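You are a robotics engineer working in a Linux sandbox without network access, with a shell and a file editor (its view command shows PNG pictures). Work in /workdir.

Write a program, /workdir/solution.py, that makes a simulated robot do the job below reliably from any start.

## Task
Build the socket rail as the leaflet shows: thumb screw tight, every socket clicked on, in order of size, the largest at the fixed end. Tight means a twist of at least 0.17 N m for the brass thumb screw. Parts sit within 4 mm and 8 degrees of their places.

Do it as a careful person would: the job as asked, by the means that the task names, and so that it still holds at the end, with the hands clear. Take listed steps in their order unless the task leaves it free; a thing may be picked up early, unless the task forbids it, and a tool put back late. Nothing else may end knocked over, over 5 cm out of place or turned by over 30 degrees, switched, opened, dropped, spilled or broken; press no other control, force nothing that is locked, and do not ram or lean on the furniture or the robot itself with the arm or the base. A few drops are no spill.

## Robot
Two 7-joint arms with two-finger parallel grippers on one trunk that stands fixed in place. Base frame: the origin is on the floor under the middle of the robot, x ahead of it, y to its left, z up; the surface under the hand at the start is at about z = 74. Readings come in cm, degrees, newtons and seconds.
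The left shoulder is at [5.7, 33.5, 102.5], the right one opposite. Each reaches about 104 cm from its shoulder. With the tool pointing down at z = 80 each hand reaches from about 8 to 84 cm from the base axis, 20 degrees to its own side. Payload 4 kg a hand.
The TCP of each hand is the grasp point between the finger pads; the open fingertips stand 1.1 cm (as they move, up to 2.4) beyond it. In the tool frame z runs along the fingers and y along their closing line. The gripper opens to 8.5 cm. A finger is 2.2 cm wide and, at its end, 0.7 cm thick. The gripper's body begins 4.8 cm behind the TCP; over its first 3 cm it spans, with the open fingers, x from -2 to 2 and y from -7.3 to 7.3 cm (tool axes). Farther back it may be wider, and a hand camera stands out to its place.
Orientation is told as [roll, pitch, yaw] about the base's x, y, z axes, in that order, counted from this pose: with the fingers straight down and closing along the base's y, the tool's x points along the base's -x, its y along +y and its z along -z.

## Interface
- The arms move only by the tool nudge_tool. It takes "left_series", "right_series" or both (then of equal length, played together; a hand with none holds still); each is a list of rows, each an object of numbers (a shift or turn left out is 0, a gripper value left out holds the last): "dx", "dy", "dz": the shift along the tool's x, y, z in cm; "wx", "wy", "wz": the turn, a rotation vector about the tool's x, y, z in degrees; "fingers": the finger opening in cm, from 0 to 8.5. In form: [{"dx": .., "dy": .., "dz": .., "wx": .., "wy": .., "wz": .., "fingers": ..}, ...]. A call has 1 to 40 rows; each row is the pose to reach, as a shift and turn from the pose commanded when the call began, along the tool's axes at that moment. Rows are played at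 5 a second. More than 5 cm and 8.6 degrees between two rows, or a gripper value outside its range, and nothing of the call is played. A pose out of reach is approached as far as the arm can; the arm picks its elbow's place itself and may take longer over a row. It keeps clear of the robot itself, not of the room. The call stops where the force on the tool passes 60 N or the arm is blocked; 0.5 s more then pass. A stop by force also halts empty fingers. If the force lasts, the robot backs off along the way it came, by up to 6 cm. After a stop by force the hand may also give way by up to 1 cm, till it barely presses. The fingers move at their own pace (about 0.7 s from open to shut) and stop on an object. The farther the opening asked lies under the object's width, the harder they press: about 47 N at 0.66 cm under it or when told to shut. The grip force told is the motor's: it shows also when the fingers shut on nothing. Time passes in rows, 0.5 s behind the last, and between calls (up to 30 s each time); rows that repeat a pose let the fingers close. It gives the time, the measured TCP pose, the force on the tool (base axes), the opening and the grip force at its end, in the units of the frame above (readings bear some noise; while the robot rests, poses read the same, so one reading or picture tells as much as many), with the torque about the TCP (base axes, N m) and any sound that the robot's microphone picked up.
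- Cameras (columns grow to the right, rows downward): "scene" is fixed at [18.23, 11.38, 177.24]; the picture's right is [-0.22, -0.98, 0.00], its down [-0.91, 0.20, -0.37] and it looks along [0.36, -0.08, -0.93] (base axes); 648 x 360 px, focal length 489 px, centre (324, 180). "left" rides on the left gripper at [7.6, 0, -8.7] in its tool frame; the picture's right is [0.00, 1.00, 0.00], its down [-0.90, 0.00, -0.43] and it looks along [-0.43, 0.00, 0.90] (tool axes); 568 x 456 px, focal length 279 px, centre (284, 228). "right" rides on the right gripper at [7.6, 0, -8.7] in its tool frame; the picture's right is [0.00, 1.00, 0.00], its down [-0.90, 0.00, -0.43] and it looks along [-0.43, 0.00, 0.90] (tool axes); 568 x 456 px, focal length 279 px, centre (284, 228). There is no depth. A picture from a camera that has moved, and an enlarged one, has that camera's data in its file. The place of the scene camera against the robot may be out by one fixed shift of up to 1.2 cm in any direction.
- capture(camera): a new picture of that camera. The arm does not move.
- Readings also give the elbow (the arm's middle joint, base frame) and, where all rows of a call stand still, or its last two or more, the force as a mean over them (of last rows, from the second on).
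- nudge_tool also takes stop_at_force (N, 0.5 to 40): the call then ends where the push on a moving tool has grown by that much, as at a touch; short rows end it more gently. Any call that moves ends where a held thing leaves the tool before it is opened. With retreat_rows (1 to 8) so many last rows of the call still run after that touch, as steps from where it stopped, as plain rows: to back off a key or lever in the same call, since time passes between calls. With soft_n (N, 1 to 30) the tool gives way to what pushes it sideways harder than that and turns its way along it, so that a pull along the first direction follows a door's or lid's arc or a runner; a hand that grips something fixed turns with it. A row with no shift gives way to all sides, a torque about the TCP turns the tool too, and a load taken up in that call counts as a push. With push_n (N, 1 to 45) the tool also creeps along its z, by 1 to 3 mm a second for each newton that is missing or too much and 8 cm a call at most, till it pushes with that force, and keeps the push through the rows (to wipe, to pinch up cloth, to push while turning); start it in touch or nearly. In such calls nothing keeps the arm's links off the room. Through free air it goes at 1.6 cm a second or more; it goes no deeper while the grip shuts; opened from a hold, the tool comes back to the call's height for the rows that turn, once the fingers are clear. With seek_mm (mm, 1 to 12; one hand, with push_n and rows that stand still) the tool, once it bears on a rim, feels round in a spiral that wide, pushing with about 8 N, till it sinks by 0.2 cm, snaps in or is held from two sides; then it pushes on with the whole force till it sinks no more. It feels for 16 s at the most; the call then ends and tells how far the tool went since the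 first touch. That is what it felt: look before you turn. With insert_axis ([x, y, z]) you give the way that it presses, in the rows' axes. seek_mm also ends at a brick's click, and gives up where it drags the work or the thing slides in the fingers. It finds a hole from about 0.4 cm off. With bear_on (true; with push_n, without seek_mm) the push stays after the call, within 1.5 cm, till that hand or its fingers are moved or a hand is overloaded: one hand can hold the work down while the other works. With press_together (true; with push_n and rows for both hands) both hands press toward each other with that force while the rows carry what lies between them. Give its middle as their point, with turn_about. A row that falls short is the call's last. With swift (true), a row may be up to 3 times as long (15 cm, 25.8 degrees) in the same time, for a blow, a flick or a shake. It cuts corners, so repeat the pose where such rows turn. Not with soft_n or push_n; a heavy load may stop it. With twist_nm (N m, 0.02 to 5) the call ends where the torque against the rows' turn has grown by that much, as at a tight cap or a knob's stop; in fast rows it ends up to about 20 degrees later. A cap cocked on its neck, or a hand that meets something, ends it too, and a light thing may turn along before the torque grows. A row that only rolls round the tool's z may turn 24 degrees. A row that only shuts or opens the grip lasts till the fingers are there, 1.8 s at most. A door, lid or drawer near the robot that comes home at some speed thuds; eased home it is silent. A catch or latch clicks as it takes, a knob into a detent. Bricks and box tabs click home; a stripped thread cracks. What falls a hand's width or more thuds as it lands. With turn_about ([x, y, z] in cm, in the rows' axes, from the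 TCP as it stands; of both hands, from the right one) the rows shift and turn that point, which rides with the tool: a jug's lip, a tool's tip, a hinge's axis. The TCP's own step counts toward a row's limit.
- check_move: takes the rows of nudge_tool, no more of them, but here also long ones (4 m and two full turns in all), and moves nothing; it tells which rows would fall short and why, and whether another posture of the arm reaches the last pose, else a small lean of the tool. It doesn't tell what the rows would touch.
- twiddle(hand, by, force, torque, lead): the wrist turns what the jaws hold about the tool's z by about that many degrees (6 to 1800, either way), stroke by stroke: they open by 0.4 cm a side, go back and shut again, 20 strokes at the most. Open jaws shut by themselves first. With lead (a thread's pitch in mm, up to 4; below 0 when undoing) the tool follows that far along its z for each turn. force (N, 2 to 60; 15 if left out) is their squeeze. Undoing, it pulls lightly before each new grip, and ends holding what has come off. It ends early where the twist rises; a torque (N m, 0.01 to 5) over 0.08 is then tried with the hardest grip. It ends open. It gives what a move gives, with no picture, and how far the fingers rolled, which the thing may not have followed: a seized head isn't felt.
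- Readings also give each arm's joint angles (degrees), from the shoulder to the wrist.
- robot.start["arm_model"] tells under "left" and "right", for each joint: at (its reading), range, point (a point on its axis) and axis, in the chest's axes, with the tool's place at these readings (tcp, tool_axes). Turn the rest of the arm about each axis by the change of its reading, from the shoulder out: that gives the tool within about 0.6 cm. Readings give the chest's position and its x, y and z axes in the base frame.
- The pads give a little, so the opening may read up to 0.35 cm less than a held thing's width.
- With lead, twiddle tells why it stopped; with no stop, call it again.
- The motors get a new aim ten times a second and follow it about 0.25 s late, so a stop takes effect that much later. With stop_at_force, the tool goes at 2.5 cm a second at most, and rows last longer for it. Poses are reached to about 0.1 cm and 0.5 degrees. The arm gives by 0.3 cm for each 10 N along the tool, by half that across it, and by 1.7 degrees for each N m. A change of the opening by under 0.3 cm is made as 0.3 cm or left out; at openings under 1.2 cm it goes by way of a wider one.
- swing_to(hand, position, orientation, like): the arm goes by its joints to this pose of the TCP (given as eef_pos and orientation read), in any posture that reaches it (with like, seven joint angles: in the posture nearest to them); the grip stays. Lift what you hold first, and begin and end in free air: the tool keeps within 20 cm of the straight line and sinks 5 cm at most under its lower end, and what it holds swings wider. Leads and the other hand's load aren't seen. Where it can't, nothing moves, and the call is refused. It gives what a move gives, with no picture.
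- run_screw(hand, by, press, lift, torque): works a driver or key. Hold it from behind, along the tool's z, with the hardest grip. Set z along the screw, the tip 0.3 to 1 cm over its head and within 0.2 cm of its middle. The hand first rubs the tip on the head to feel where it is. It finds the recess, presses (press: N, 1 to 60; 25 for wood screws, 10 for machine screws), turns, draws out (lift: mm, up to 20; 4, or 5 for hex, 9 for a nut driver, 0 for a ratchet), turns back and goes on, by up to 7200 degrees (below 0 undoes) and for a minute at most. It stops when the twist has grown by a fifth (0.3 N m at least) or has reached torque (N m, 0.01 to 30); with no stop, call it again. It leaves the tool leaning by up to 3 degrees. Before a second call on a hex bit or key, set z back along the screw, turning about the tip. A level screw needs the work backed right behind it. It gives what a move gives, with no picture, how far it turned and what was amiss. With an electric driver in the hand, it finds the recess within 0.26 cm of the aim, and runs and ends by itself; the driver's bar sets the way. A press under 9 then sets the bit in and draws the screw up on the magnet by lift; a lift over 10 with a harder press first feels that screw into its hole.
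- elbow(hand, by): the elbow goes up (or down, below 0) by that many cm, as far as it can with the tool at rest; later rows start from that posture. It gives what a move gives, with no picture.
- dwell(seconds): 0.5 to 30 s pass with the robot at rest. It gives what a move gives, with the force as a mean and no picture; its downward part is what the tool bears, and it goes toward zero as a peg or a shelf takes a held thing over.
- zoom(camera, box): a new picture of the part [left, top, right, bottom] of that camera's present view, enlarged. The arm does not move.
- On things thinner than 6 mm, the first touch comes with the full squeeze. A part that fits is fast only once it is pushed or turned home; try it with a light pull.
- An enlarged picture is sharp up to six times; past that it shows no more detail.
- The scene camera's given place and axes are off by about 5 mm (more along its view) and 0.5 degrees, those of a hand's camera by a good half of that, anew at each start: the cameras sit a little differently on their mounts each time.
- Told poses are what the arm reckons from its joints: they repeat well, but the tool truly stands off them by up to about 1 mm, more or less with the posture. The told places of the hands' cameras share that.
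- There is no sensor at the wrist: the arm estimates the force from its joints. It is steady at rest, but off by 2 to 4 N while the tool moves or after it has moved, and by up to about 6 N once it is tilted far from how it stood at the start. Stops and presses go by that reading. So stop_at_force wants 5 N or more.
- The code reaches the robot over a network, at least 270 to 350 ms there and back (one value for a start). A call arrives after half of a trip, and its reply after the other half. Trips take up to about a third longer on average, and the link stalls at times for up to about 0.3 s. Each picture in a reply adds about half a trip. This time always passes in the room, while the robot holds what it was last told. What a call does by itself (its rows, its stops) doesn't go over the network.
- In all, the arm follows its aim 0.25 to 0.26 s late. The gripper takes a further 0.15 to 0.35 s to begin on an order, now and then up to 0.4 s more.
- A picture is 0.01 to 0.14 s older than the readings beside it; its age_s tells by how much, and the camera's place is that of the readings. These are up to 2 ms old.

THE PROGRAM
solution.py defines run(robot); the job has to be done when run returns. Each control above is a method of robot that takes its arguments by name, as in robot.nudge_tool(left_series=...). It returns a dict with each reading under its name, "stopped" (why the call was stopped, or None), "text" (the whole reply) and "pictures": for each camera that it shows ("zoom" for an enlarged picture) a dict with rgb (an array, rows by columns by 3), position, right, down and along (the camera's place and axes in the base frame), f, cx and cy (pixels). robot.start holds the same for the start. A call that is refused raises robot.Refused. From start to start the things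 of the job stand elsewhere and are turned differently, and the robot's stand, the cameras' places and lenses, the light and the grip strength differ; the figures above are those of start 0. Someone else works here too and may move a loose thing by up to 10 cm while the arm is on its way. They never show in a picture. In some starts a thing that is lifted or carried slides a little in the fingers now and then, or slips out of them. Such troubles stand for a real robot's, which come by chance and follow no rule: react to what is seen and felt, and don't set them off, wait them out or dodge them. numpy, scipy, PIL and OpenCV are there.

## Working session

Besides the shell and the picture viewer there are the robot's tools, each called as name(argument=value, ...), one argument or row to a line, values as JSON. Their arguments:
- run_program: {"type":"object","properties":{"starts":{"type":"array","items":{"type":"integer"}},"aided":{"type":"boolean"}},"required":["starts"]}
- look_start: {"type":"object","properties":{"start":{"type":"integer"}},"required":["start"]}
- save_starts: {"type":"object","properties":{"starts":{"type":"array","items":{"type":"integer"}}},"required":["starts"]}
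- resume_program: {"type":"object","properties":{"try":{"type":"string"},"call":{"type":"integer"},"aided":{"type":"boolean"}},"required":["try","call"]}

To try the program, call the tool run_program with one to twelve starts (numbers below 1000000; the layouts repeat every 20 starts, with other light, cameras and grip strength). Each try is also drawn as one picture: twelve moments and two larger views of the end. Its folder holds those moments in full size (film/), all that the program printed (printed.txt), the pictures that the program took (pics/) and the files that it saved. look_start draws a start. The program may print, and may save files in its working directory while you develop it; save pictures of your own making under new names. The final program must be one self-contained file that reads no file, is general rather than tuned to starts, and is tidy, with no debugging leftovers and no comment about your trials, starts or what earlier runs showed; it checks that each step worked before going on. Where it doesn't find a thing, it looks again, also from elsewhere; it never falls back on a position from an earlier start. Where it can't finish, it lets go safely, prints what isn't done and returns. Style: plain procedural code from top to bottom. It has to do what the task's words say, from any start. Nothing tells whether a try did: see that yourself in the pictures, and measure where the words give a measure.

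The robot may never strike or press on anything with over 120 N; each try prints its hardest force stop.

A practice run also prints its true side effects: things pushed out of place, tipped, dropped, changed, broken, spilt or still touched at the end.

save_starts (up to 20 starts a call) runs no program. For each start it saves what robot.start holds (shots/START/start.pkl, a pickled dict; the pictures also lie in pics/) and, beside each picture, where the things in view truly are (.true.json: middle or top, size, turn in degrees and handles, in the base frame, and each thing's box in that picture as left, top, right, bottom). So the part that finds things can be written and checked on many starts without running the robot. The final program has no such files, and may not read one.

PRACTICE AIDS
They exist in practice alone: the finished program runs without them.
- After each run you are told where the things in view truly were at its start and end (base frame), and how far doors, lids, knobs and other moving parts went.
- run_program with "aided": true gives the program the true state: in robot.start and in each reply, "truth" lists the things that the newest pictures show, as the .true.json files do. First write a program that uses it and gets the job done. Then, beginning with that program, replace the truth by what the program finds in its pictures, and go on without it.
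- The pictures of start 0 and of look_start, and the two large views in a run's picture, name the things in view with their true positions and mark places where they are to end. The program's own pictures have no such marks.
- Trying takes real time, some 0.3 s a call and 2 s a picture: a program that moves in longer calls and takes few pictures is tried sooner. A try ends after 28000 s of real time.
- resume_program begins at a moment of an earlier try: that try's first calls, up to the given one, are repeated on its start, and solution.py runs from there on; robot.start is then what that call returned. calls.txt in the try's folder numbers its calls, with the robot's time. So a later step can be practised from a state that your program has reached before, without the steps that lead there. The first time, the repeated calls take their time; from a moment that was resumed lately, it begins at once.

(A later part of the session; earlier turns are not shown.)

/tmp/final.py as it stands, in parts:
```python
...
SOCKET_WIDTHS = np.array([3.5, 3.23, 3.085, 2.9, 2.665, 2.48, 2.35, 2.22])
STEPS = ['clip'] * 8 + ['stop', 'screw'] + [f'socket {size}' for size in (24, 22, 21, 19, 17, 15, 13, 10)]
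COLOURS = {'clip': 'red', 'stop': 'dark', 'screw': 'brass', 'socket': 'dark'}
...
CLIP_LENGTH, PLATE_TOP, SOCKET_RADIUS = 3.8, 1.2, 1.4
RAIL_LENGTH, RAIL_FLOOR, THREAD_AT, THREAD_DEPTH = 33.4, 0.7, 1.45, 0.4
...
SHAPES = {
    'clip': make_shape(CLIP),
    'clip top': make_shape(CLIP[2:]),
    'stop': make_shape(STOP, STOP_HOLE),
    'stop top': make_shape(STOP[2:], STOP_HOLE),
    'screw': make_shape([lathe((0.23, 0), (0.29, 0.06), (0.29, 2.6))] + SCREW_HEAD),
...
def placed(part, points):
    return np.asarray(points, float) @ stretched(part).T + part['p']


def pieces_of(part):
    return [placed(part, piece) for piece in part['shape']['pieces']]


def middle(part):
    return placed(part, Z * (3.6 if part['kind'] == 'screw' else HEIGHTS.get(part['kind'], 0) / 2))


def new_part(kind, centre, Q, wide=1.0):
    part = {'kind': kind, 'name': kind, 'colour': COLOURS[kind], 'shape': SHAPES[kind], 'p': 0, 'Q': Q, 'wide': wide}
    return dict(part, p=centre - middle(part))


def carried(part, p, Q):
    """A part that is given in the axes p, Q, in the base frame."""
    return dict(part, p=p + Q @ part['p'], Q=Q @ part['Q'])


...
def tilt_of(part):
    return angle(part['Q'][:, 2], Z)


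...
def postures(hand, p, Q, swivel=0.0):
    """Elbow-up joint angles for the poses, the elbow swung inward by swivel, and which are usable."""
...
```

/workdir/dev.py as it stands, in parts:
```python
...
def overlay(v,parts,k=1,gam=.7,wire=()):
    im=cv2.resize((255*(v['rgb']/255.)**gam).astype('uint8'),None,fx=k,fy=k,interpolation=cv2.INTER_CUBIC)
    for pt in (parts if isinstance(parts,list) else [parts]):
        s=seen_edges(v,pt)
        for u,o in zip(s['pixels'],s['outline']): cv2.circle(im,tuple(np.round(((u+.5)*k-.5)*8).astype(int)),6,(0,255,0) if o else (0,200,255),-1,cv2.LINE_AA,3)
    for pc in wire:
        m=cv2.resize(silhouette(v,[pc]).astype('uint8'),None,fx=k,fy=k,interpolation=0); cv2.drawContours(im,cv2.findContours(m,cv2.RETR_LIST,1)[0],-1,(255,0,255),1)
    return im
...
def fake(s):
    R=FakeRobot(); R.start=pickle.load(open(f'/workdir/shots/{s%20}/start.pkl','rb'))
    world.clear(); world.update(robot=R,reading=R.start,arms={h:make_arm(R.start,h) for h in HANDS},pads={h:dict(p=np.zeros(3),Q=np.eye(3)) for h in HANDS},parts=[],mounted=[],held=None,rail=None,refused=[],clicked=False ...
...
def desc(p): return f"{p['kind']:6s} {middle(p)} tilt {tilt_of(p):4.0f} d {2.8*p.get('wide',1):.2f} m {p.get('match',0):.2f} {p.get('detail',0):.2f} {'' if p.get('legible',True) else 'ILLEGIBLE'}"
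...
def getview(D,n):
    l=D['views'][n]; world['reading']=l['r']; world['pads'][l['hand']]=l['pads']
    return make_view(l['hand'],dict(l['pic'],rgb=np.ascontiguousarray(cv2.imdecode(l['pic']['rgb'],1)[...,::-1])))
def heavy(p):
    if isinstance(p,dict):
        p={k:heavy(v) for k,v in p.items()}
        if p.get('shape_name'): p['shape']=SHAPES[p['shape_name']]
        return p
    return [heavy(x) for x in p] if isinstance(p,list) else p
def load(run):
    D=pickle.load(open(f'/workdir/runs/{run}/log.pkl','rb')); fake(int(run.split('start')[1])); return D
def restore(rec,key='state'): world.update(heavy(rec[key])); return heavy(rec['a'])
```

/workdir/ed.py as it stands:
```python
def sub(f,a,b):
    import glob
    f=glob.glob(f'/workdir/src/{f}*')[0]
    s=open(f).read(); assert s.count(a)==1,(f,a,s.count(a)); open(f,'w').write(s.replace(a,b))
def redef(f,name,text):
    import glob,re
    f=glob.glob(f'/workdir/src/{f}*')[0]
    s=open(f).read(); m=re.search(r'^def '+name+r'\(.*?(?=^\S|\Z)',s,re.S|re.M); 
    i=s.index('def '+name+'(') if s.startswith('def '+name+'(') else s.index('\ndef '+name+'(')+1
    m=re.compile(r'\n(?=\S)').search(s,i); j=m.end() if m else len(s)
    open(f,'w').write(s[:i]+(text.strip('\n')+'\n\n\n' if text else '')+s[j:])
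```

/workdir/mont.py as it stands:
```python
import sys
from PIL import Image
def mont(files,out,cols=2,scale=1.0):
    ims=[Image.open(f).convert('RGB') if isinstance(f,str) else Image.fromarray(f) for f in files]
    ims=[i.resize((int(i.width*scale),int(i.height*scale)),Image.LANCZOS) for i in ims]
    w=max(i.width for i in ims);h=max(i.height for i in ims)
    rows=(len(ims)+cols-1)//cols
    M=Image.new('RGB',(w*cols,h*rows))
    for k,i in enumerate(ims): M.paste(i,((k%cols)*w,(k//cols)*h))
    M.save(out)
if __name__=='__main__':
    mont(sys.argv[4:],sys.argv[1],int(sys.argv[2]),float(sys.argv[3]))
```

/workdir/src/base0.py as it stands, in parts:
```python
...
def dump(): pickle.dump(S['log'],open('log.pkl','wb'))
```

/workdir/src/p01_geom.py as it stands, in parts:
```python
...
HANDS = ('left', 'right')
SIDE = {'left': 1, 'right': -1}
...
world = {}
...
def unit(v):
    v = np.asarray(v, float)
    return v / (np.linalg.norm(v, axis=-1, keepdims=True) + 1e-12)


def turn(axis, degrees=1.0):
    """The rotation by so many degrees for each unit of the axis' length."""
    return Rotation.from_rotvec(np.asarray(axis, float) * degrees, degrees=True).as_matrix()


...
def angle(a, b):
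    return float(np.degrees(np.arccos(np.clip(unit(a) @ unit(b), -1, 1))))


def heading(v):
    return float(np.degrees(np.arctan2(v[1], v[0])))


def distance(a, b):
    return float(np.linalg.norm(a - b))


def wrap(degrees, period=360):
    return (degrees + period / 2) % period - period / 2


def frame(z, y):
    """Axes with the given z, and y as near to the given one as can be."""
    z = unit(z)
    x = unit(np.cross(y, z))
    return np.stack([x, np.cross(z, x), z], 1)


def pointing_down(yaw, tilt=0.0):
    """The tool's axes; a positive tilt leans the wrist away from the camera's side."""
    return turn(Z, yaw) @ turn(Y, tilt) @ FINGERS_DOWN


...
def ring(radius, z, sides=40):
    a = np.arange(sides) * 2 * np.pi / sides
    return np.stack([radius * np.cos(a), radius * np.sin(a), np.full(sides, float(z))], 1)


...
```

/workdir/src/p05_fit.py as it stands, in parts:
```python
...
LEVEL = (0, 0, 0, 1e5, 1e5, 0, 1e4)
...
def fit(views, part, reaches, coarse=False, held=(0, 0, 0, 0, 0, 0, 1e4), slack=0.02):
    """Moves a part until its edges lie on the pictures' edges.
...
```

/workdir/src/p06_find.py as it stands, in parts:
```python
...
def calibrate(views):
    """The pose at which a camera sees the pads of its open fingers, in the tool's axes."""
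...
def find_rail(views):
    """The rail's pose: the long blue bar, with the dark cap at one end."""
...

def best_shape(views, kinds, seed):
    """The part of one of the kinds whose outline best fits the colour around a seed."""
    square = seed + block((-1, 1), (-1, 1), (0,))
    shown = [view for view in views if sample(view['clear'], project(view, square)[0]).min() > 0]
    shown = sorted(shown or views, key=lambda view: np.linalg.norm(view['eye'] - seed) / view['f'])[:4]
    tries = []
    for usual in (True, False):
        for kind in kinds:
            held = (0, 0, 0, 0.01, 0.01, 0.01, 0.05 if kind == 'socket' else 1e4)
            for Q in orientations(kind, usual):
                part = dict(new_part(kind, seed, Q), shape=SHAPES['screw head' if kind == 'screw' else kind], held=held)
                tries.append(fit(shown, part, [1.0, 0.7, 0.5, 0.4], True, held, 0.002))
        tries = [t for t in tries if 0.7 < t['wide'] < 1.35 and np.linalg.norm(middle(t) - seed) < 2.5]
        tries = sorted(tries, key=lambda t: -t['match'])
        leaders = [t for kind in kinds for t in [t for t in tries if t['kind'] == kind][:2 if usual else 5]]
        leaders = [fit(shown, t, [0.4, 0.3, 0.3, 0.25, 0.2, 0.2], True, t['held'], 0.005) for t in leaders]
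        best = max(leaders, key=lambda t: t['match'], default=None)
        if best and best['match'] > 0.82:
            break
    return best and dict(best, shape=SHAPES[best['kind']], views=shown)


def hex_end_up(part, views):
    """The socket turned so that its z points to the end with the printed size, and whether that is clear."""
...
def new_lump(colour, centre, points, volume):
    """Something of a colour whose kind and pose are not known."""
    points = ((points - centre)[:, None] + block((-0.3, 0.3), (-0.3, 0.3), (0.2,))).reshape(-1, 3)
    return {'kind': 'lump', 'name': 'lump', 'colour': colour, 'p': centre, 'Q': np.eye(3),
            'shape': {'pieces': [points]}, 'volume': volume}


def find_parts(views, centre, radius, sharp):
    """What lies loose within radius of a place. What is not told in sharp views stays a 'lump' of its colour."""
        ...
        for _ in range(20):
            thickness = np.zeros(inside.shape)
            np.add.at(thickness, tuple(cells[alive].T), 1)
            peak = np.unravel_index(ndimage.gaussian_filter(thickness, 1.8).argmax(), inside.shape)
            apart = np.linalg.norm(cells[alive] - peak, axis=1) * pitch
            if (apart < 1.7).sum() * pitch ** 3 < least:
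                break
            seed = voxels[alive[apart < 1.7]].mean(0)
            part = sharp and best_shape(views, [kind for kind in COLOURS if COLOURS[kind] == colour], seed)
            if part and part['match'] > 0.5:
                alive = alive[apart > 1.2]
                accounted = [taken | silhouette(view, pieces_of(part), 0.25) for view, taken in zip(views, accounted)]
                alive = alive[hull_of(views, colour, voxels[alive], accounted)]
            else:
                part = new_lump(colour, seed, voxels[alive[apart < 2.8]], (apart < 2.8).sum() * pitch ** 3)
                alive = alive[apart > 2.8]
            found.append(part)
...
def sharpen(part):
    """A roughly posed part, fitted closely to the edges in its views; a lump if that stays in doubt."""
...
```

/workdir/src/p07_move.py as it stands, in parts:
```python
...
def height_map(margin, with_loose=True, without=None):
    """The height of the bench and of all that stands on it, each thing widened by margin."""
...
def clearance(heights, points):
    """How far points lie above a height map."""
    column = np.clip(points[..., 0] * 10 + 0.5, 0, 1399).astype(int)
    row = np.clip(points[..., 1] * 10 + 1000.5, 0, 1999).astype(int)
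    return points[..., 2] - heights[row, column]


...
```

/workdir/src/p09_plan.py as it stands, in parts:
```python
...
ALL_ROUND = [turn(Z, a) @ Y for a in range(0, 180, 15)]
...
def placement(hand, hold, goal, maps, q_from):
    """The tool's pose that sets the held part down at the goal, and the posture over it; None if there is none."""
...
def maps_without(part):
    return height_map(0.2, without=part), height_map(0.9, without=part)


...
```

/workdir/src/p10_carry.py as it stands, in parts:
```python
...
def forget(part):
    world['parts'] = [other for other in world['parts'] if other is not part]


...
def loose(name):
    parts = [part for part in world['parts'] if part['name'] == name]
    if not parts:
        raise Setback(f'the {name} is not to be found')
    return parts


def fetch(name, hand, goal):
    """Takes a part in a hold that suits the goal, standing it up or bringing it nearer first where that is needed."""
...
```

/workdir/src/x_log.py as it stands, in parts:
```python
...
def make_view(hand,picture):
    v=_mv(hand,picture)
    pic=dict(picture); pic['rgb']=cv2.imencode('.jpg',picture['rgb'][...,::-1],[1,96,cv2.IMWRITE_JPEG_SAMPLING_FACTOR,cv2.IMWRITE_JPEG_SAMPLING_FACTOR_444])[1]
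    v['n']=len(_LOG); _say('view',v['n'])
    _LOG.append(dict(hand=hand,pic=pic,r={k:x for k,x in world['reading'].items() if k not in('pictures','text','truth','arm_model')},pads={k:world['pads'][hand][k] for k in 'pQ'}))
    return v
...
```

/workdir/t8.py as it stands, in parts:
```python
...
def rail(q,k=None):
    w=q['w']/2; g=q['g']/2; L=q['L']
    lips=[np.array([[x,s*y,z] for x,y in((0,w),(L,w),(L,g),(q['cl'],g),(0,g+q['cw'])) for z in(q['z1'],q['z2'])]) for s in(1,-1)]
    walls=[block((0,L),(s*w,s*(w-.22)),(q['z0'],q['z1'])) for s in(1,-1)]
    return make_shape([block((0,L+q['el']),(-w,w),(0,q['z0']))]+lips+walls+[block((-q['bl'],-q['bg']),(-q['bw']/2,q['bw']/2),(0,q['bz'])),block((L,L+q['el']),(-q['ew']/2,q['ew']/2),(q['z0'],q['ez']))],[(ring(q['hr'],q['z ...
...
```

View /workdir/o.png

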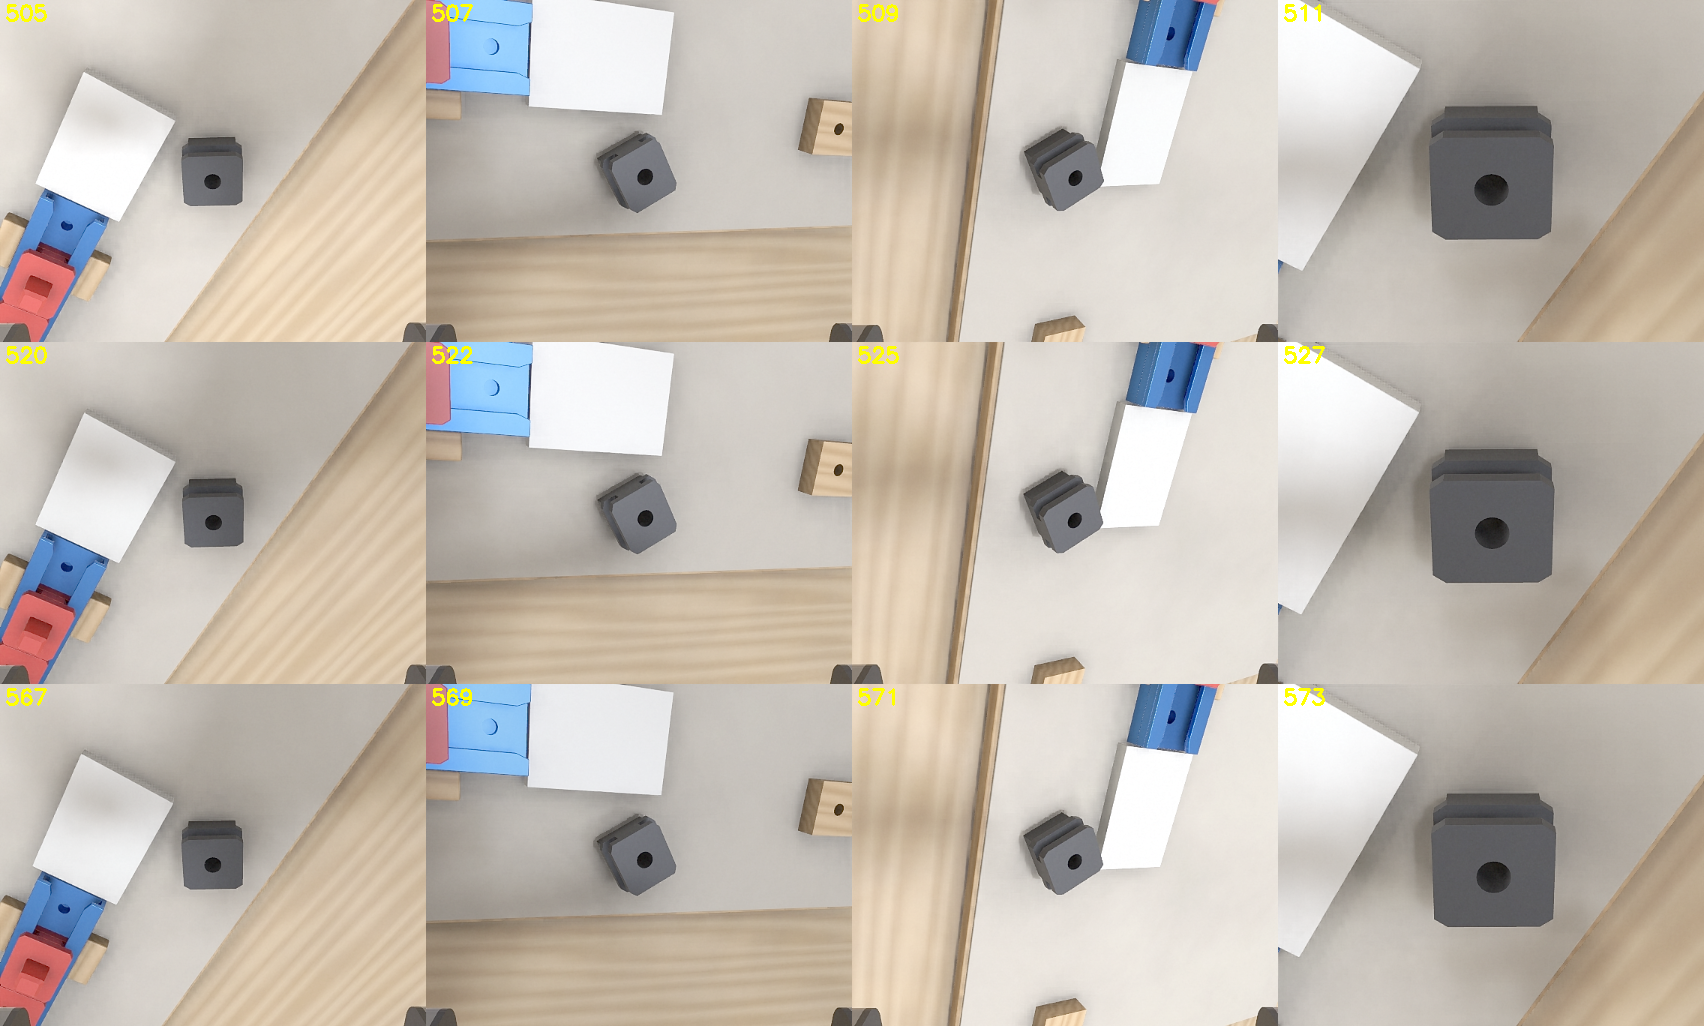

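```bash
cd /workdir
cat > offl.py <<'E'
exec(open('/workdir/dev.py').read())
from PIL import Image
def picview(run,n,hand,width=8.52):
    f=glob.glob(f'/workdir/runs/{run}/pics/{n:03d}_*.json')[0]; pic={k:np.array(v) if isinstance(v,list) else v for k,v in json.load(open(f)).items()}
    pic['rgb']=np.array(Image.open(f[:-4]+'png').convert('RGB')); world['reading']=dict(world['reading'],**{hand+'_grip_width':width})
    return make_view(hand,pic)
def rebuild(run):
    s=int(run.split('start')[1]); fake(s); fs=sorted(os.path.basename(f)[:-5] for f in glob.glob(f'/workdir/runs/{run}/pics/*.json')); fs=sorted(fs,key=lambda f:int(f.split('_')[0]))[3:]
    ns=[int(f.split('_')[0]) for f in fs]
    for h,k in (('left',0),('right',2)):
        vs=[picview(run,n,h) for n in ns[k:k+2]]; world['pads'][h]=calibrate(vs)
    views=[picview(run,n,f.split('_')[1]) for n,f in zip(ns[4:12],fs[4:12])]
    world['rail']=find_rail(views)
    views=[picview(run,n,'left' if i<2 else 'right') for i,n in enumerate(ns[12:17])]
    world['rail']=fit(views, world['rail'], [0.3, 0.25, 0.2, 0.15, 0.1, 0.08, 0.06], held=LEVEL, slack=0.03)
E
cat > t36.py <<'E'
exec(open('offl.py').read())
run='018_start160'; rebuild(run); print(world['rail']['p'],[world['pads'][h]['match'] for h in HANDS])
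world['mounted']=[dict(new_part('clip',placed(world['rail'],[RAIL_LENGTH-3.8*(i+.5),0,.7+1.25]),world['rail']['Q']),shape=SHAPES['clip top']) for i in range(8)]
pickle.dump({k:world[k] for k in('rail','pads','mounted')},open('w160.pkl','wb'))
ims=[]
for ns in ((505,507,509),(520,522,525),(567,569,571)):
    views=[picview(run,n,'right') for n in ns]
    for p in find_parts(views,np.array([49.3,-17.4,76.3]),7,True):
        q=sharpen(p); print(desc(p),'->',desc(q))
        for R in Rotation.create_group('O').as_matrix():
            if (R@turn(Z,180)).ravel().round().tolist()>R.ravel().round().tolist(): continue
            t=fit(views,new_part('stop',middle(p),p['Q']@R),[0.3,0.25,0.2,0.15,0.12,0.1,0.08,0.08],slack=.03); print('    ',desc(t),round(heading(t['Q'][:,0])))
    ims.append(np.hstack([overlay(v,q) for v in views]))
cv2.imwrite('o.png',np.vstack(ims[:1])[...,::-1])
E
python3 t36.py
```

```text
[ 54.2  -12.33  75.24] [np.float64(0.7525775400435917), np.float64(0.8727199998323004)]
stop   [ 49.4  -17.38  76.69] tilt    0 d 2.80 m 0.93 0.00  -> stop   [ 49.4  -17.39  76.65] tilt    0 d 2.80 m 0.57 0.00 
     stop   [ 49.42 -17.37  76.33] tilt  176 d 2.80 m 0.48 0.00  122
     stop   [ 49.4  -17.39  76.65] tilt    1 d 2.80 m 0.57 0.00  121
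     stop   [ 49.41 -17.36  76.53] tilt   89 d 2.80 m 0.30 0.00  -9
     stop   [ 49.38 -17.33  76.57] tilt   86 d 2.80 m 0.45 0.00  -150
     stop   [ 49.4  -17.39  76.55] tilt   95 d 2.80 m 0.38 0.00  -150
     stop   [ 49.38 -17.38  76.52] tilt   89 d 2.80 m 0.33 0.00  71
     stop   [ 49.42 -17.35  76.59] tilt   91 d 2.80 m 0.27 0.00  119
     stop   [ 49.39 -17.3   76.57] tilt   89 d 2.80 m 0.32 0.00  53
     stop   [ 49.41 -17.38  76.57] tilt    2 d 2.80 m 0.45 0.00  31
     stop   [ 49.44 -17.39  76.63] tilt   94 d 2.80 m 0.35 0.00  -66
     stop   [ 49.37 -17.41  76.6 ] tilt   92 d 2.80 m 0.30 0.00  120
     stop   [ 49.39 -17.39  76.43] tilt  180 d 2.80 m 0.86 0.00  -149
stop   [ 49.38 -17.4   76.69] tilt    1 d 2.80 m 0.93 0.00  -> stop   [ 49.39 -17.4   76.66] tilt    0 d 2.80 m 0.56 0.00 
     stop   [ 49.4  -17.39  76.34] tilt  176 d 2.80 m 0.48 0.00  122
     stop   [ 49.39 -17.4   76.66] tilt    2 d 2.80 m 0.56 0.00  121
     stop   [ 49.39 -17.38  76.53] tilt   89 d 2.80 m 0.31 0.00  -25
     stop   [ 49.35 -17.35  76.57] tilt   86 d 2.80 m 0.44 0.00  -149
     stop   [ 49.38 -17.41  76.55] tilt   95 d 2.80 m 0.35 0.00  -150
     stop   [ 49.36 -17.4   76.54] tilt   89 d 2.80 m 0.32 0.00  79
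     stop   [ 49.41 -17.36  76.59] tilt   91 d 2.80 m 0.25 0.00  119
     stop   [ 49.37 -17.32  76.57] tilt   89 d 2.80 m 0.31 0.00  63
     stop   [ 49.4  -17.4   76.57] tilt    3 d 2.80 m 0.43 0.00  31
     stop   [ 49.41 -17.42  76.63] tilt   93 d 2.80 m 0.35 0.00  -57
     stop   [ 49.32 -17.38  76.62] tilt   93 d 2.80 m 0.28 0.00  121
     stop   [ 49.37 -17.4   76.43] tilt  180 d 2.80 m 0.86 0.00  -148
stop   [ 49.32 -17.41  76.66] tilt    1 d 2.80 m 0.92 0.00  -> stop   [ 49.32 -17.42  76.63] tilt    0 d 2.80 m 0.57 0.00 
     stop   [ 49.33 -17.4   76.31] tilt  176 d 2.80 m 0.49 0.00  122
     stop   [ 49.32 -17.42  76.63] tilt    1 d 2.80 m 0.58 0.00  121
     stop   [ 49.32 -17.39  76.51] tilt   89 d 2.80 m 0.32 0.00  16
     stop   [ 49.29 -17.35  76.55] tilt   86 d 2.80 m 0.44 0.00  -149
     stop   [ 49.32 -17.42  76.53] tilt   94 d 2.80 m 0.33 0.00  -150
     stop   [ 49.29 -17.42  76.5 ] tilt   89 d 2.80 m 0.32 0.00  82
     stop   [ 49.34 -17.38  76.57] tilt   90 d 2.80 m 0.27 0.00  119
     stop   [ 49.3  -17.32  76.56] tilt   89 d 2.80 m 0.32 0.00  57
     stop   [ 49.33 -17.41  76.55] tilt    3 d 2.80 m 0.44 0.00  31
     stop   [ 49.34 -17.43  76.6 ] tilt   93 d 2.80 m 0.35 0.00  -62
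     stop   [ 49.28 -17.44  76.57] tilt   92 d 2.80 m 0.30 0.00  120
     stop   [ 49.31 -17.41  76.41] tilt  180 d 2.80 m 0.87 0.00  -149
```

```bash
cd /workdir; cat t18.py; echo ------; cat t32.py | head -40; nproc; python3 - <<'E'
import json,glob
f=sorted(glob.glob('/workdir/shots/19/pics/*.true.json'))[0]; d=json.load(open(f)); print(d.keys()); 
for t in d['things'][:3]: print(t)
E
ls runs | tr '\n' ' '; du -sh runs
```

```text
# dry planning on the parts found in runs 012
exec(open('dev.py').read())
def park():
    for h in HANDS:
        world['parked'][h]=postures(h,np.array([[27.,SIDE[h]*36,102]]),pointing_down(SIDE[h]*135)[None])[0][0]
for run in sys.argv[1:]:
    f=f'runs/{run}/parts.pkl'
    D,s=loadlog(run)
    if not os.path.exists(f):
        for n in D['notes']:
            if n[0]!='look': continue
            V=[getview(D,i) for i in n[2]]
            look_from_around=lambda *a: V
            look_at(n[1])
        pickle.dump(world['parts'],open(f,'wb'))
    world['parts']=[p for p in pickle.load(open(f,'rb')) if p['kind']!='lump']; park(); print(run,missing())
    rail=world['rail']; along=rail['Q'][:,0]
    for p in sorted(world['parts'],key=lambda p:p['name']):
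        t=time.time(); out=None
        if p['kind']=='socket': goals=[('direct',{'spots':[placed(rail,[25,0,1.9])],'tilt':0,'yaws':[90],'leans':(-5,5),'pad spots':[(0,.5)],'grips':[(2.9*Z,y,2.8*p['wide'],0) for y in ALL_ROUND]})]+[(t_,free_ground('left',p,t_)) for t_ in (0,90,None)]; hs=['left','right']
        elif p['kind']=='screw': goals=[('direct',{'spots':[placed(rail,[1.45,0,.7])],'tilt':0,'yaws':range(0,360,15),'leans':(-47,5)}),(90,free_ground('right',p,90))]; hs=['right','left']
        else: goals=[('direct',{'spots':[placed(rail,[-3.1,0,.7])],'tilt':0,'along':along,'yaws':heading(along)+np.arange(0,360,90)})]+[(t_,free_ground('right',p,t_)) for t_ in (0,15,30,90,None)]; hs=['right','left']
        for g,goal in goals:
            for h in hs[:1 if g=='direct' else 2]:
                hold=plan_grip(h,p,goal)
                if hold: break
            if hold: break
        if hold:
            P,Q=tool_for(hold,p); pl=placement(h,hold,goal,maps_without(p),hold['posture'])
            out=f"{g} {h} w{hold['width']:.2f} o{hold['opening']-hold['width']:.1f} c{hold['cost']:.1f} lean {np.degrees(np.arctan2(Q[2,0],-Q[2,2])):.0f} slope {np.degrees(np.arcsin(Q[2,1])):.0f} -> {pl[0][:2].round()} {np.degrees(np.arctan2(pl[1][2,0],-pl[1][2,2])):.0f}"
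        print(f"  {p['name']:9s} {middle(p)[:2].round()} t{tilt_of(p):.0f}",out,'%.1fs'%(time.time()-t))
------
exec(open('dev.py').read())
for run in sys.argv[1:]:
  D=load(run)
  for r in D['notes']:
    if r['f']=='look_at' and 'after' in r:
        old=[p for p in heavy(r['after'])['parts'] if p['colour']=='brass' and distance(middle(p)[:2],r['a'][0][:2])<4]
        if not old: continue
        a=restore(r); V=[getview(D,k) for k in range(r['v0'],r['v1'])]
        F=[p for p in find_parts(V,a[0],7,True) if p['kind']=='screw']
        for p in F:
            t=time.time(); s=sharpen(p); o=old[0]
            print(run,r['n'],o['kind'],'%.2f'%o.get('match',0),'->',s['kind'],'%.2f'%s.get('match',0),'dp %.2f ang %.0f tilt %.0f'%(distance(middle(s),middle(o)),angle(s['Q'][:,2],o['Q'][:,2]),tilt_of(s)),s['Q'][:,2],'%.1fs'%(time.time()-t))
2
dict_keys(['time_s', 'things'])
{'name': 'red rail clip', 'centre': [59.4, 4.9, 76.4], 'size': [3.8, 2.8, 2.5], 'yaw': -15.0, 'tilt': 0, 'foot_top_z': [75.2, 77.7], 'box': [149, 219, 173, 250]}
{'name': 'red rail clip', 'centre': [69.0, -1.8, 76.4], 'size': [3.8, 2.8, 2.5], 'yaw': 77.0, 'tilt': 0, 'foot_top_z': [75.2, 77.7], 'box': [115, 280, 144, 301]}
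{'name': 'red rail clip', 'centre': [61.4, -28.4, 76.4], 'size': [3.8, 2.8, 2.5], 'yaw': 160.0, 'tilt': 0, 'foot_top_z': [75.2, 77.7]}
002_start0 003_start0 004_start0 005_start0 006_start0 007_start0 007_start1 007_start2 007_start3 007_start4 007_start5 007_start6 007_start7 007_start8 007_start9 008_start0 009_start0 010_start0 011_start0 012_start10 012_start11 012_start12 012_start19 013_start0 013_start1 014_start22 014_start23 014_start24 014_start25 014_start26 014_start39 015_start39 016_start41 016_start43 016_start46 016_start47 016_start48 016_start49 016_start53 016_start54 016_start55 016_start56 016_start57 016_start58 017_start46 018_start160 018_start182 018_start204 018_start225 018_start250 018_start271 018_start292 018_start319 018_start341 018_start363 018_start386 018_start414 2.8G	runs
```

```bash
cd /workdir; cat > t37.py <<'E'
exec(open('dev.py').read())
import collections
S=collections.defaultdict(list)
for run in sorted(os.path.basename(r) for r in glob.glob('runs/016_*')):
    D=load(run)
    for r in D['notes']:
        if r['f']=='look_at' and 'after' in r:
            old=[p.get('match') for p in r['state']['parts']]
            for p in r['after']['parts']:
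                if p['kind']!='lump' and p.get('match') not in old: S[p['kind']].append(p['match'])
for k,v in S.items(): print(k,len(v),np.percentile(v,(0,2,5,10,25,50,75,100)))
E
python3 t37.py
```

```text
clip 108 [0.6  0.65 0.65 0.68 0.7  0.73 0.75 0.82]
socket 144 [0.65 0.68 0.71 0.73 0.77 0.81 0.83 0.9 ]
stop 15 [0.68 0.69 0.71 0.72 0.81 0.83 0.86 0.88]
screw 25 [0.57 0.58 0.59 0.62 0.64 0.67 0.73 0.76]
```

```bash
cd /workdir; cat > t38.py <<'E'
# dry test: from every resting orientation, does fetch find a chain of regrips?
exec(open('dev.py').read())
rng=np.random.default_rng(int(sys.argv[2]) if len(sys.argv)>2 else 0)
D=load('016_start47')
def rests(kind):
    if kind=='socket': return [-Z,Z,X]
    if kind=='screw': return [Z,X,unit([2.6+.6,0,-.93])]
    pts=np.vstack(SHAPES[kind]['pieces']); h=ConvexHull(pts); A={}
    for e,s in zip(h.equations,h.simplices):
        k=tuple(np.r_[abs(e[0]),abs(e[1]),e[2]].round(3)); A[k]=A.get(k,0)+np.linalg.norm(np.cross(pts[s[1]]-pts[s[0]],pts[s[2]]-pts[s[0]]))/2
    return [unit(k) for k,a in A.items() if a>.7 and k[0]*k[1]<1e-3]
def rest_on(part,normal,xy,yaw):
    Q=turn(Z,yaw)@Rotation.align_vectors([-Z],[normal])[0].as_matrix()
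    p=dict(new_part(part['kind'],np.r_[xy,0],Q,part['wide']),name=part['name']); pts=np.vstack(pieces_of(p))
    ground=np.max(pts[:,2]-clearance(height_map(0),pts)); p['p']=p['p']+Z*(ground-pts[:,2].min()); return p
def settle_part(p):
    if p['kind'] in('socket','screw'): return p
    best=None
    for n in rests(p['kind'])+[-Z]:
        for sx in(1,-1):
            for sy in(1,-1):
                w=p['Q']@(n*[sx,sy,1])
                if best is None or w[2]<best[2]: best=w
    R=turn(unit(np.cross(best,-Z)),angle(best,-Z)); low=np.vstack(pieces_of(p))[:,2].min()
    q=dict(new_part(p['kind'],middle(p),R@p['Q']),name=p['name']); q['p']=q['p']+Z*(low-np.vstack(pieces_of(q))[:,2].min()); return q
CH=[]
def take(part,hold): world['held']=hold; forget(part); world['reading']=dict(world['reading'],**{hold['hand']+'_joint angles':hold['posture']})
def set_down(goal):
    hold=world['held']; f=placement(hold['hand'],hold,goal,maps_without(None),hold['posture']); p=carried(hold,*f[:2]); t=tilt_of(p)
    p=settle_part(dict(new_part(p['kind'],middle(p),p['Q'],p['wide']),name=p['name'])); world['parts'].insert(0,p); world['held']=None
    CH.append(f"{p['name'][:4]}:{hold['hand'][0]} w{hold['width']:.1f} goal{goal['tilt']} t{t:.0f}>{tilt_of(p):.0f}")
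for kind in sys.argv[1].split(','):
    f={'clip':'mount_runner','stop':'mount_runner','screw':'mount_screw','socket':'mount_socket'}[kind]
    recs=[r for r in D['notes'] if r['f']==f and r['a'][0].startswith(kind)]
    for normal in rests(kind):
        for trial in range(4):
            rec=recs[rng.integers(len(recs))] if kind!='clip' else recs[-1]
            name=restore(rec)[0]; world['refused']=[]
            for h in HANDS: world['parked'][h]=postures(h,np.array([[27.,SIDE[h]*36,102]]),pointing_down(SIDE[h]*135)[None])[0][0]
            part=loose(name)[0]; forget(part); rail=world['rail']; along=rail['Q'][:,0]; H=height_map(0)
            while True:
                xy=placed(rail,[rng.uniform(-18,35 if kind=='socket' else 15),rng.uniform(-20,14),0])
                c=clearance(H,xy+ring(2.3,0,16)); 
                if np.ptp(np.r_[c,clearance(H,xy[None])])<.05: break
            p=rest_on(part,normal,xy[:2],rng.uniform(0,360)); world['parts'].insert(0,p); hand='right'
            if kind=='socket':
                i=len(world['mounted'])-10; seat=placed(world['mounted'][i],PLATE_TOP*Z); hand='left' if seat[1]>-6 else 'right'
                goal={'spots':[seat],'tilt':0,'yaws':[heading(along)+180*(hand=='right')],'leans':(-5,5),'pad spots':[(0,.5)],'grips':[(2.9*Z,y,SOCKET_WIDTHS[i],0) for y in ALL_ROUND]}
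            elif kind=='screw': goal={'spots':[world['mounted'][-1]['p']],'tilt':0,'yaws':range(0,360,15),'leans':(-47,5)}
            else: goal={'spots':[placed(rail,[-3.1,0,.7])],'tilt':0,'along':along,'yaws':heading(along)+np.arange(0,360,90)}
            CH.clear(); t=time.time()
            try: fetch(name,hand,goal); res='ok w%.1f'%world['held']['width']
            except Setback as e: res='FAIL '+str(e)
            print(name,normal,'t%.0f'%tilt_of(p),xy[:2].round(),'|',' , '.join(CH),'|',res,'%.0fs'%(time.time()-t),flush=True)
E
(timeout 560 python3 t38.py stop,screw > /tmp/a.txt 2>&1 &  timeout 560 python3 t38.py clip,socket > /tmp/b.txt 2>&1; wait); cut -c1-230 /tmp/a.txt /tmp/b.txt
```

```text
stop [0. 0. 1.] t180 [ 78. -26.] | stop:r w2.8 goal90 t90>90 | ok w2.4 0s
stop [0. 0. 1.] t180 [48. -9.] | stop:r w2.7 goal90 t90>90 | ok w2.2 0s
stop [0. 0. 1.] t180 [ 47. -17.] | stop:r w2.7 goal90 t90>90 | ok w2.2 0s
stop [0. 0. 1.] t180 [ 69. -17.] | stop:r w2.7 goal90 t90>90 | ok w2.2 0s
stop [0.97 0.   0.24] t104 [ 45. -23.] | stop:r w2.4 goal30 t30>0 | ok w2.4 0s
stop [0.97 0.   0.24] t104 [ 66. -13.] | stop:r w2.4 goal30 t30>0 | ok w2.4 0s
stop [0.97 0.   0.24] t104 [ 69. -18.] | stop:r w2.8 goal15 t15>0 | ok w2.4 0s
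stop [0.97 0.   0.24] t104 [47. -6.] | stop:r w2.8 goal15 t15>0 | ok w2.4 0s
stop [ 0.    0.98 -0.19] t79 [ 66. -24.] |  | ok w2.2 0s
stop [ 0.    0.98 -0.19] t79 [ 58. -28.] |  | ok w2.2 0s
stop [ 0.    0.98 -0.19] t79 [71. -9.] | stop:r w2.2 goal15 t15>0 | ok w2.4 0s
stop [ 0.    0.98 -0.19] t79 [ 68. -33.] |  | ok w2.2 0s
stop [ 1.  0. -0.] t90 [71. -9.] | stop:r w2.4 goal30 t30>0 | ok w2.4 0s
stop [ 1.  0. -0.] t90 [ 72. -22.] | stop:r w2.4 goal30 t30>0 | ok w2.4 0s
stop [ 1.  0. -0.] t90 [ 47. -29.] |  | ok w2.4 0s
stop [ 1.  0. -0.] t90 [64. -5.] | stop:r w2.4 goal15 t15>0 | ok w2.4 0s
stop [ 0.  0. -1.] t0 [47. -3.] |  | ok w2.4 0s
stop [ 0.  0. -1.] t0 [ 54. -22.] |  | ok w2.4 0s
stop [ 0.  0. -1.] t0 [46. -5.] |  | ok w2.4 0s
stop [ 0.  0. -1.] t0 [46. -7.] |  | ok w2.4 0s
stop [0.   0.98 0.2 ] t101 [70. -5.] | stop:r w2.2 goal15 t15>0 | ok w2.4 0s
stop [0.   0.98 0.2 ] t101 [ 48. -21.] | stop:r w2.2 goal15 t15>0 | ok w2.4 0s
stop [0.   0.98 0.2 ] t101 [ 78. -15.] | stop:r w2.7 goal90 t90>90 | ok w2.2 0s
stop [0.   0.98 0.2 ] t101 [ 48. -18.] | stop:r w2.2 goal15 t15>0 | ok w2.4 0s
stop [ 0.  1. -0.] t90 [ 67. -33.] |  | ok w2.2 0s
stop [ 0.  1. -0.] t90 [ 71. -27.] | stop:r w2.2 goal30 t30>0 | ok w2.4 0s
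stop [ 0.  1. -0.] t90 [ 69. -31.] | stop:r w2.2 goal15 t15>0 | ok w2.4 0s
stop [ 0.  1. -0.] t90 [ 69. -17.] |  | ok w2.2 0s
screw [0. 0. 1.] t180 [67. -4.] | scre:r w0.6 goal90 t90>90 | ok w2.4 1s
screw [0. 0. 1.] t180 [ 65. -31.] | scre:r w0.6 goal90 t90>90 | ok w2.4 1s
screw [0. 0. 1.] t180 [ 67. -35.] | scre:r w0.6 goal90 t90>90 | ok w2.4 1s
screw [0. 0. 1.] t180 [ 70. -14.] | scre:r w0.6 goal90 t90>90 | ok w2.4 1s
screw [1. 0. 0.] t90 [75. -4.] | scre:r w2.4 goal90 t90>90 | ok w2.4 0s
screw [1. 0. 0.] t90 [ 66. -33.] |  | ok w2.4 0s
screw [1. 0. 0.] t90 [ 46. -19.] |  | ok w2.4 0s
screw [1. 0. 0.] t90 [ 70. -25.] | scre:r w2.4 goal90 t90>90 | ok w2.4 0s
screw [ 0.96  0.   -0.28] t74 [ 45. -24.] |  | ok w2.4 0s
screw [ 0.96  0.   -0.28] t74 [48. -4.] |  | ok w2.4 0s
screw [ 0.96  0.   -0.28] t74 [71. -7.] | scre:r w2.4 goal90 t90>90 | ok w2.4 0s
screw [ 0.96  0.   -0.28] t74 [ 66. -30.] |  | ok w2.4 0s
clip [0. 0. 1.] t180 [ 70. -14.] | clip:r w3.8 goal90 t90>90 | ok w1.2 0s
clip [0. 0. 1.] t180 [ 69. -17.] | clip:r w3.8 goal90 t90>90 | ok w1.2 0s
clip [0. 0. 1.] t180 [ 75. -34.] | clip:r w2.8 goal90 t90>90 | ok w1.2 0s
clip [0. 0. 1.] t180 [ 45. -23.] | clip:r w3.8 goal90 t90>90 | ok w1.2 0s
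clip [0.67 0.   0.74] t138 [ 66. -13.] | clip:r w2.8 goal90 t90>90 | ok w1.2 0s
clip [0.67 0.   0.74] t138 [47. -6.] | clip:r w2.8 goal30 t30>0 | ok w1.2 0s
clip [0.67 0.   0.74] t138 [ 68. -17.] | clip:r w2.8 goal30 t30>0 | ok w1.2 0s
clip [0.67 0.   0.74] t138 [ 66. -24.] | clip:r w2.8 goal90 t90>90 | ok w1.2 0s
clip [ 1.    0.   -0.06] t87 [ 58. -28.] |  | ok w1.2 0s
clip [ 1.    0.   -0.06] t87 [ 68. -33.] |  | ok w1.2 0s
clip [ 1.    0.   -0.06] t87 [ 77. -28.] |  | ok w1.2 0s
clip [ 1.    0.   -0.06] t87 [ 76. -29.] |  | ok w1.2 0s
clip [ 1.  0. -0.] t90 [ 76. -23.] |  | ok w1.2 0s
clip [ 1.  0. -0.] t90 [64. -5.] | clip:r w1.2 goal15 t15>0 | ok w1.2 0s
clip [ 1.  0. -0.] t90 [ 65. -19.] |  | ok w1.2 0s
clip [ 1.  0. -0.] t90 [47. -3.] |  | ok w1.2 0s
clip [0. 1. 0.] t90 [ 54. -22.] |  | ok w1.2 0s
clip [0. 1. 0.] t90 [75. -5.] | clip:r w3.8 goal90 t90>90 | ok w1.2 0s
clip [0. 1. 0.] t90 [46. -5.] |  | ok w1.2 0s
clip [0. 1. 0.] t90 [46. -7.] |  | ok w1.2 0s
clip [0.   0.82 0.57] t125 [ 46. -30.] | clip:r w3.8 goal90 t90>90 | ok w1.2 0s
clip [0.   0.82 0.57] t125 [70. -5.] | clip:r w3.8 goal15 t15>0 | ok w1.2 0s
clip [0.   0.82 0.57] t125 [ 48. -21.] | clip:r w3.8 goal90 t90>90 | ok w1.2 0s
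clip [0.   0.82 0.57] t125 [ 48. -18.] | clip:r w3.8 goal90 t90>90 | ok w1.2 0s
clip [ 0.    0.98 -0.19] t79 [77. -8.] |  | ok w1.2 0s
clip [ 0.    0.98 -0.19] t79 [ 46. -21.] |  | ok w1.2 0s
clip [ 0.    0.98 -0.19] t79 [ 71. -27.] | clip:r w1.2 goal15 t15>0 | ok w1.2 0s
clip [ 0.    0.98 -0.19] t79 [ 75. -28.] |  | ok w1.2 0s
clip [ 0.  0. -1.] t0 [ 65. -26.] |  | ok w1.2 0s
clip [ 0.  0. -1.] t0 [ 47. -15.] |  | ok w1.2 0s
clip [ 0.  0. -1.] t0 [74. -7.] |  | ok w1.2 0s
clip [ 0.  0. -1.] t0 [78. -5.] |  | ok w1.2 0s
socket 13 [-0. -0. -1.] t0 [79.  9.] | sock:l w2.4 goal0 t0>0 | ok w2.4 0s
socket 19 [-0. -0. -1.] t0 [77. 10.] | sock:l w2.9 goal0 t0>0 | ok w2.9 0s
socket 19 [-0. -0. -1.] t0 [46. -9.] |  | ok w2.9 0s
socket 19 [-0. -0. -1.] t0 [ 70. -19.] | sock:r w2.9 goal0 t0>0 | ok w2.9 0s
socket 15 [0. 0. 1.] t180 [67. -8.] | sock:r w2.5 goal90 t90>90 , sock:r w2.5 goal0 t0>0 | ok w2.5 1s
socket 13 [0. 0. 1.] t180 [ 73. -19.] | sock:r w2.3 goalNone t180>180 , sock:r w2.4 goal90 t90>90 , sock:r w2.4 goal0 t0>0 | ok w2.4 2s
socket 22 [0. 0. 1.] t180 [47.  0.] | sock:l w3.2 goal90 t90>90 , sock:r w3.2 goal0 t0>0 | ok w3.2 1s
socket 13 [0. 0. 1.] t180 [ 74. -22.] | sock:r w2.3 goalNone t180>180 , sock:r w2.4 goal90 t90>90 , sock:r w2.4 goal0 t0>0 | ok w2.4 2s
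socket 24 [1. 0. 0.] t90 [ 66. -27.] | sock:r w3.5 goal0 t0>0 | ok w3.5 0s
socket 13 [1. 0. 0.] t90 [76. -8.] | sock:r w2.4 goal90 t90>90 , sock:r w2.4 goal0 t0>0 | ok w2.4 1s
socket 24 [1. 0. 0.] t90 [ 73. -18.] | sock:r w3.5 goal0 t0>0 | ok w3.5 0s
socket 17 [1. 0. 0.] t90 [46. -3.] | sock:r w2.7 goal90 t90>90 , sock:r w2.7 goal0 t0>0 | ok w2.7 1s
```

```bash
cd /workdir; cat > /tmp/f1.py <<'E'
import sys; sys.path.insert(0,'/workdir')
from ed import *
sub('p06','''def best_shape(views, kinds, seed):
    """The part of one of the kinds whose outline best fits the colour around a seed."""''','''def kinds_in(colour):
    return [kind for kind in COLOURS if COLOURS[kind] == colour]


def best_shape(views, kinds, seed, enough=0.82):
    """The part of one of the kinds whose outline best fits the colour around a seed."""''')
sub('p06',"if best and best['match'] > 0.82:","if best and best['match'] > enough:")
sub('p06',"best_shape(views, [kind for kind in COLOURS if COLOURS[kind] == colour], seed)","best_shape(views, kinds_in(colour), seed)")
redef('p06','sharpen','''
def edge_fit(part):
    """Of the poses that have about the outline of a roughly posed part, the one that fits the edges best."""
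    kind, views = part['kind'], part['views']
    held = (0, 0, 0, 0, 0, 0, 0 if kind == 'socket' else 1e4)
    starts = [part]
    if kind == 'screw':
        turns = [turn(Z, a) @ turn(Y, b) for a in range(0, 360, 12) for b in (70, 90, 110)] + [np.eye(3), turn(Y, 180)]
        starts = [dict(new_part(kind, middle(part), Q), colour=None) for Q in turns + [part['Q']]]
    elif kind != 'socket':
        starts = [new_part(kind, middle(part), Q) for Q in part['Q'] @ Rotation.create_group('O').as_matrix()]
    if len(starts) > 1:
        starts = [fit(views, start, [0.4, 0.3, 0.25, 0.2], held=held) for start in starts]
        starts = sorted(starts, key=lambda t: -t['match'])[:8]
    return max((fit(views, start, [0.3, 0.25, 0.2, 0.15, 0.12, 0.1, 0.08, 0.08], held=held, slack=0.03)
                for start in starts), key=lambda t: t['match'])


def sharpen(rough):
    """A roughly posed part, fitted closely to the edges in its views; a lump if that stays in doubt."""
    views = rough['views']
    part = edge_fit(rough)
    if part['match'] < 0.65 and part['kind'] != 'screw':
        rivals = [best_shape(views, [kind], middle(rough), enough=1) for kind in kinds_in(rough['colour'])]
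        part = max([part] + [edge_fit(rival) for rival in rivals if rival], key=lambda t: t['match'])
    kind, sure = part['kind'], part['match'] > 0.5
    if kind == 'socket':
        part, legible = hex_end_up(part, views)
        misfit = np.abs(SOCKET_WIDTHS - 2 * SOCKET_RADIUS * part['wide'])
        part.update(name=STEPS[10 + misfit.argmin()], wide=SOCKET_WIDTHS[misfit.argmin()] / (2 * SOCKET_RADIUS))
        sure = sure and legible and misfit.min() < 0.055
    if not sure:
        return new_lump(COLOURS[kind], middle(part), np.vstack(pieces_of(part)), 10)
    z = Z if tilt_of(part) < 4 else part['Q'][:, 2]
    y = part['Q'][:, 1] if kind in ('clip', 'stop') else np.cross(Z, z) + 1e-3 * Y
    return dict(new_part(kind, middle(part), frame(z, y), part['wide']), name=part['name'], match=part['match'])
''')
E
python3 /tmp/f1.py
cat > t36.py <<'E'
exec(open('offl.py').read())
run='018_start160'; fake(160); world.update(pickle.load(open('w160.pkl','rb')))
for ns,pl in (((505,507,509),[49.3,-17.4,76.3]),((470,472,475),[49.3,-17.4,76.3]),((567,569,571),[49.3,-17.4,76.3])):
    views=[picview(run,n,'right') for n in ns]
    for p in find_parts(views,np.array(pl),7,True):
        t=time.time(); q=sharpen(p) if p['kind']!='lump' else p; print(ns,desc(p),'->',desc(q),'%.1fs'%(time.time()-t))
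E
python3 t36.py
cat > t39.py <<'E'
# regression: new sharpen against logged look_at results
exec(open('dev.py').read())
for run in sys.argv[1:]:
    D=load(run); n=0; T=0
    for r in D['notes']:
        if r['f']=='look_at' and 'after' in r:
            old=heavy(r['after'])['parts']; a=restore(r); V=[getview(D,k) for k in range(r['v0'],r['v1'])]
            if not any(p['kind'] in('clip','stop') and distance(middle(p)[:2],a[0][:2])<4 for p in old): continue
            for p in find_parts(V,a[0],7,True):
                if p['kind']=='lump' or distance(middle(p)[:2],a[0][:2])>6: continue
                t=time.time(); s=sharpen(p); T=max(T,time.time()-t); o=min(old,key=lambda o:distance(middle(o),middle(s))); n+=1
                da=max(angle(s['Q'][:,2],o['Q'][:,2]),abs(wrap(angle(s['Q'][:,0],o['Q'][:,0]),180)) if s['kind'] in('clip','stop') else 0)
                if s['name']!=o['name'] or distance(middle(s),middle(o))>.1 or da>3: print(run,r['n'],desc(o),'->',desc(s),round(da))
    print(run,n,'compared, slowest %.1fs'%T,flush=True)
E
(timeout 550 python3 t39.py 016_start41 016_start43 016_start46 016_start47 016_start48 016_start49 > /tmp/a.txt 2>&1 & timeout 550 python3 t39.py 016_start53 016_start54 016_start55 016_start56 016_start57 016_start58 > /tmp/b.txt 2>&1; wait); cat /tmp/a.txt /tmp/b.txt
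```

```text
(505, 507, 509) stop   [ 49.4  -17.38  76.69] tilt    0 d 2.80 m 0.93 0.00  -> stop   [ 49.39 -17.39  76.43] tilt  180 d 2.80 m 0.86 0.00  0.5s
(470, 472, 475) stop   [ 49.43 -17.42  76.64] tilt    3 d 2.80 m 0.87 0.00  -> stop   [ 49.41 -17.4   76.42] tilt  180 d 2.80 m 0.80 0.00  0.6s
(567, 569, 571) stop   [ 49.32 -17.41  76.66] tilt    1 d 2.80 m 0.92 0.00  -> stop   [ 49.31 -17.41  76.41] tilt  180 d 2.80 m 0.87 0.00  0.5s
016_start41 11 compared, slowest 0.6s
016_start43 12 compared, slowest 1.5s
016_start46 11 compared, slowest 1.5s
016_start47 11 compared, slowest 0.7s
016_start48 10 compared, slowest 0.6s
016_start49 10 compared, slowest 1.5s
016_start53 12 compared, slowest 1.6s
016_start54 13 compared, slowest 1.6s
016_start55 9 compared, slowest 0.6s
016_start56 9 compared, slowest 0.6s
016_start57 9 compared, slowest 0.6s
016_start58 10 compared, slowest 0.6s
```

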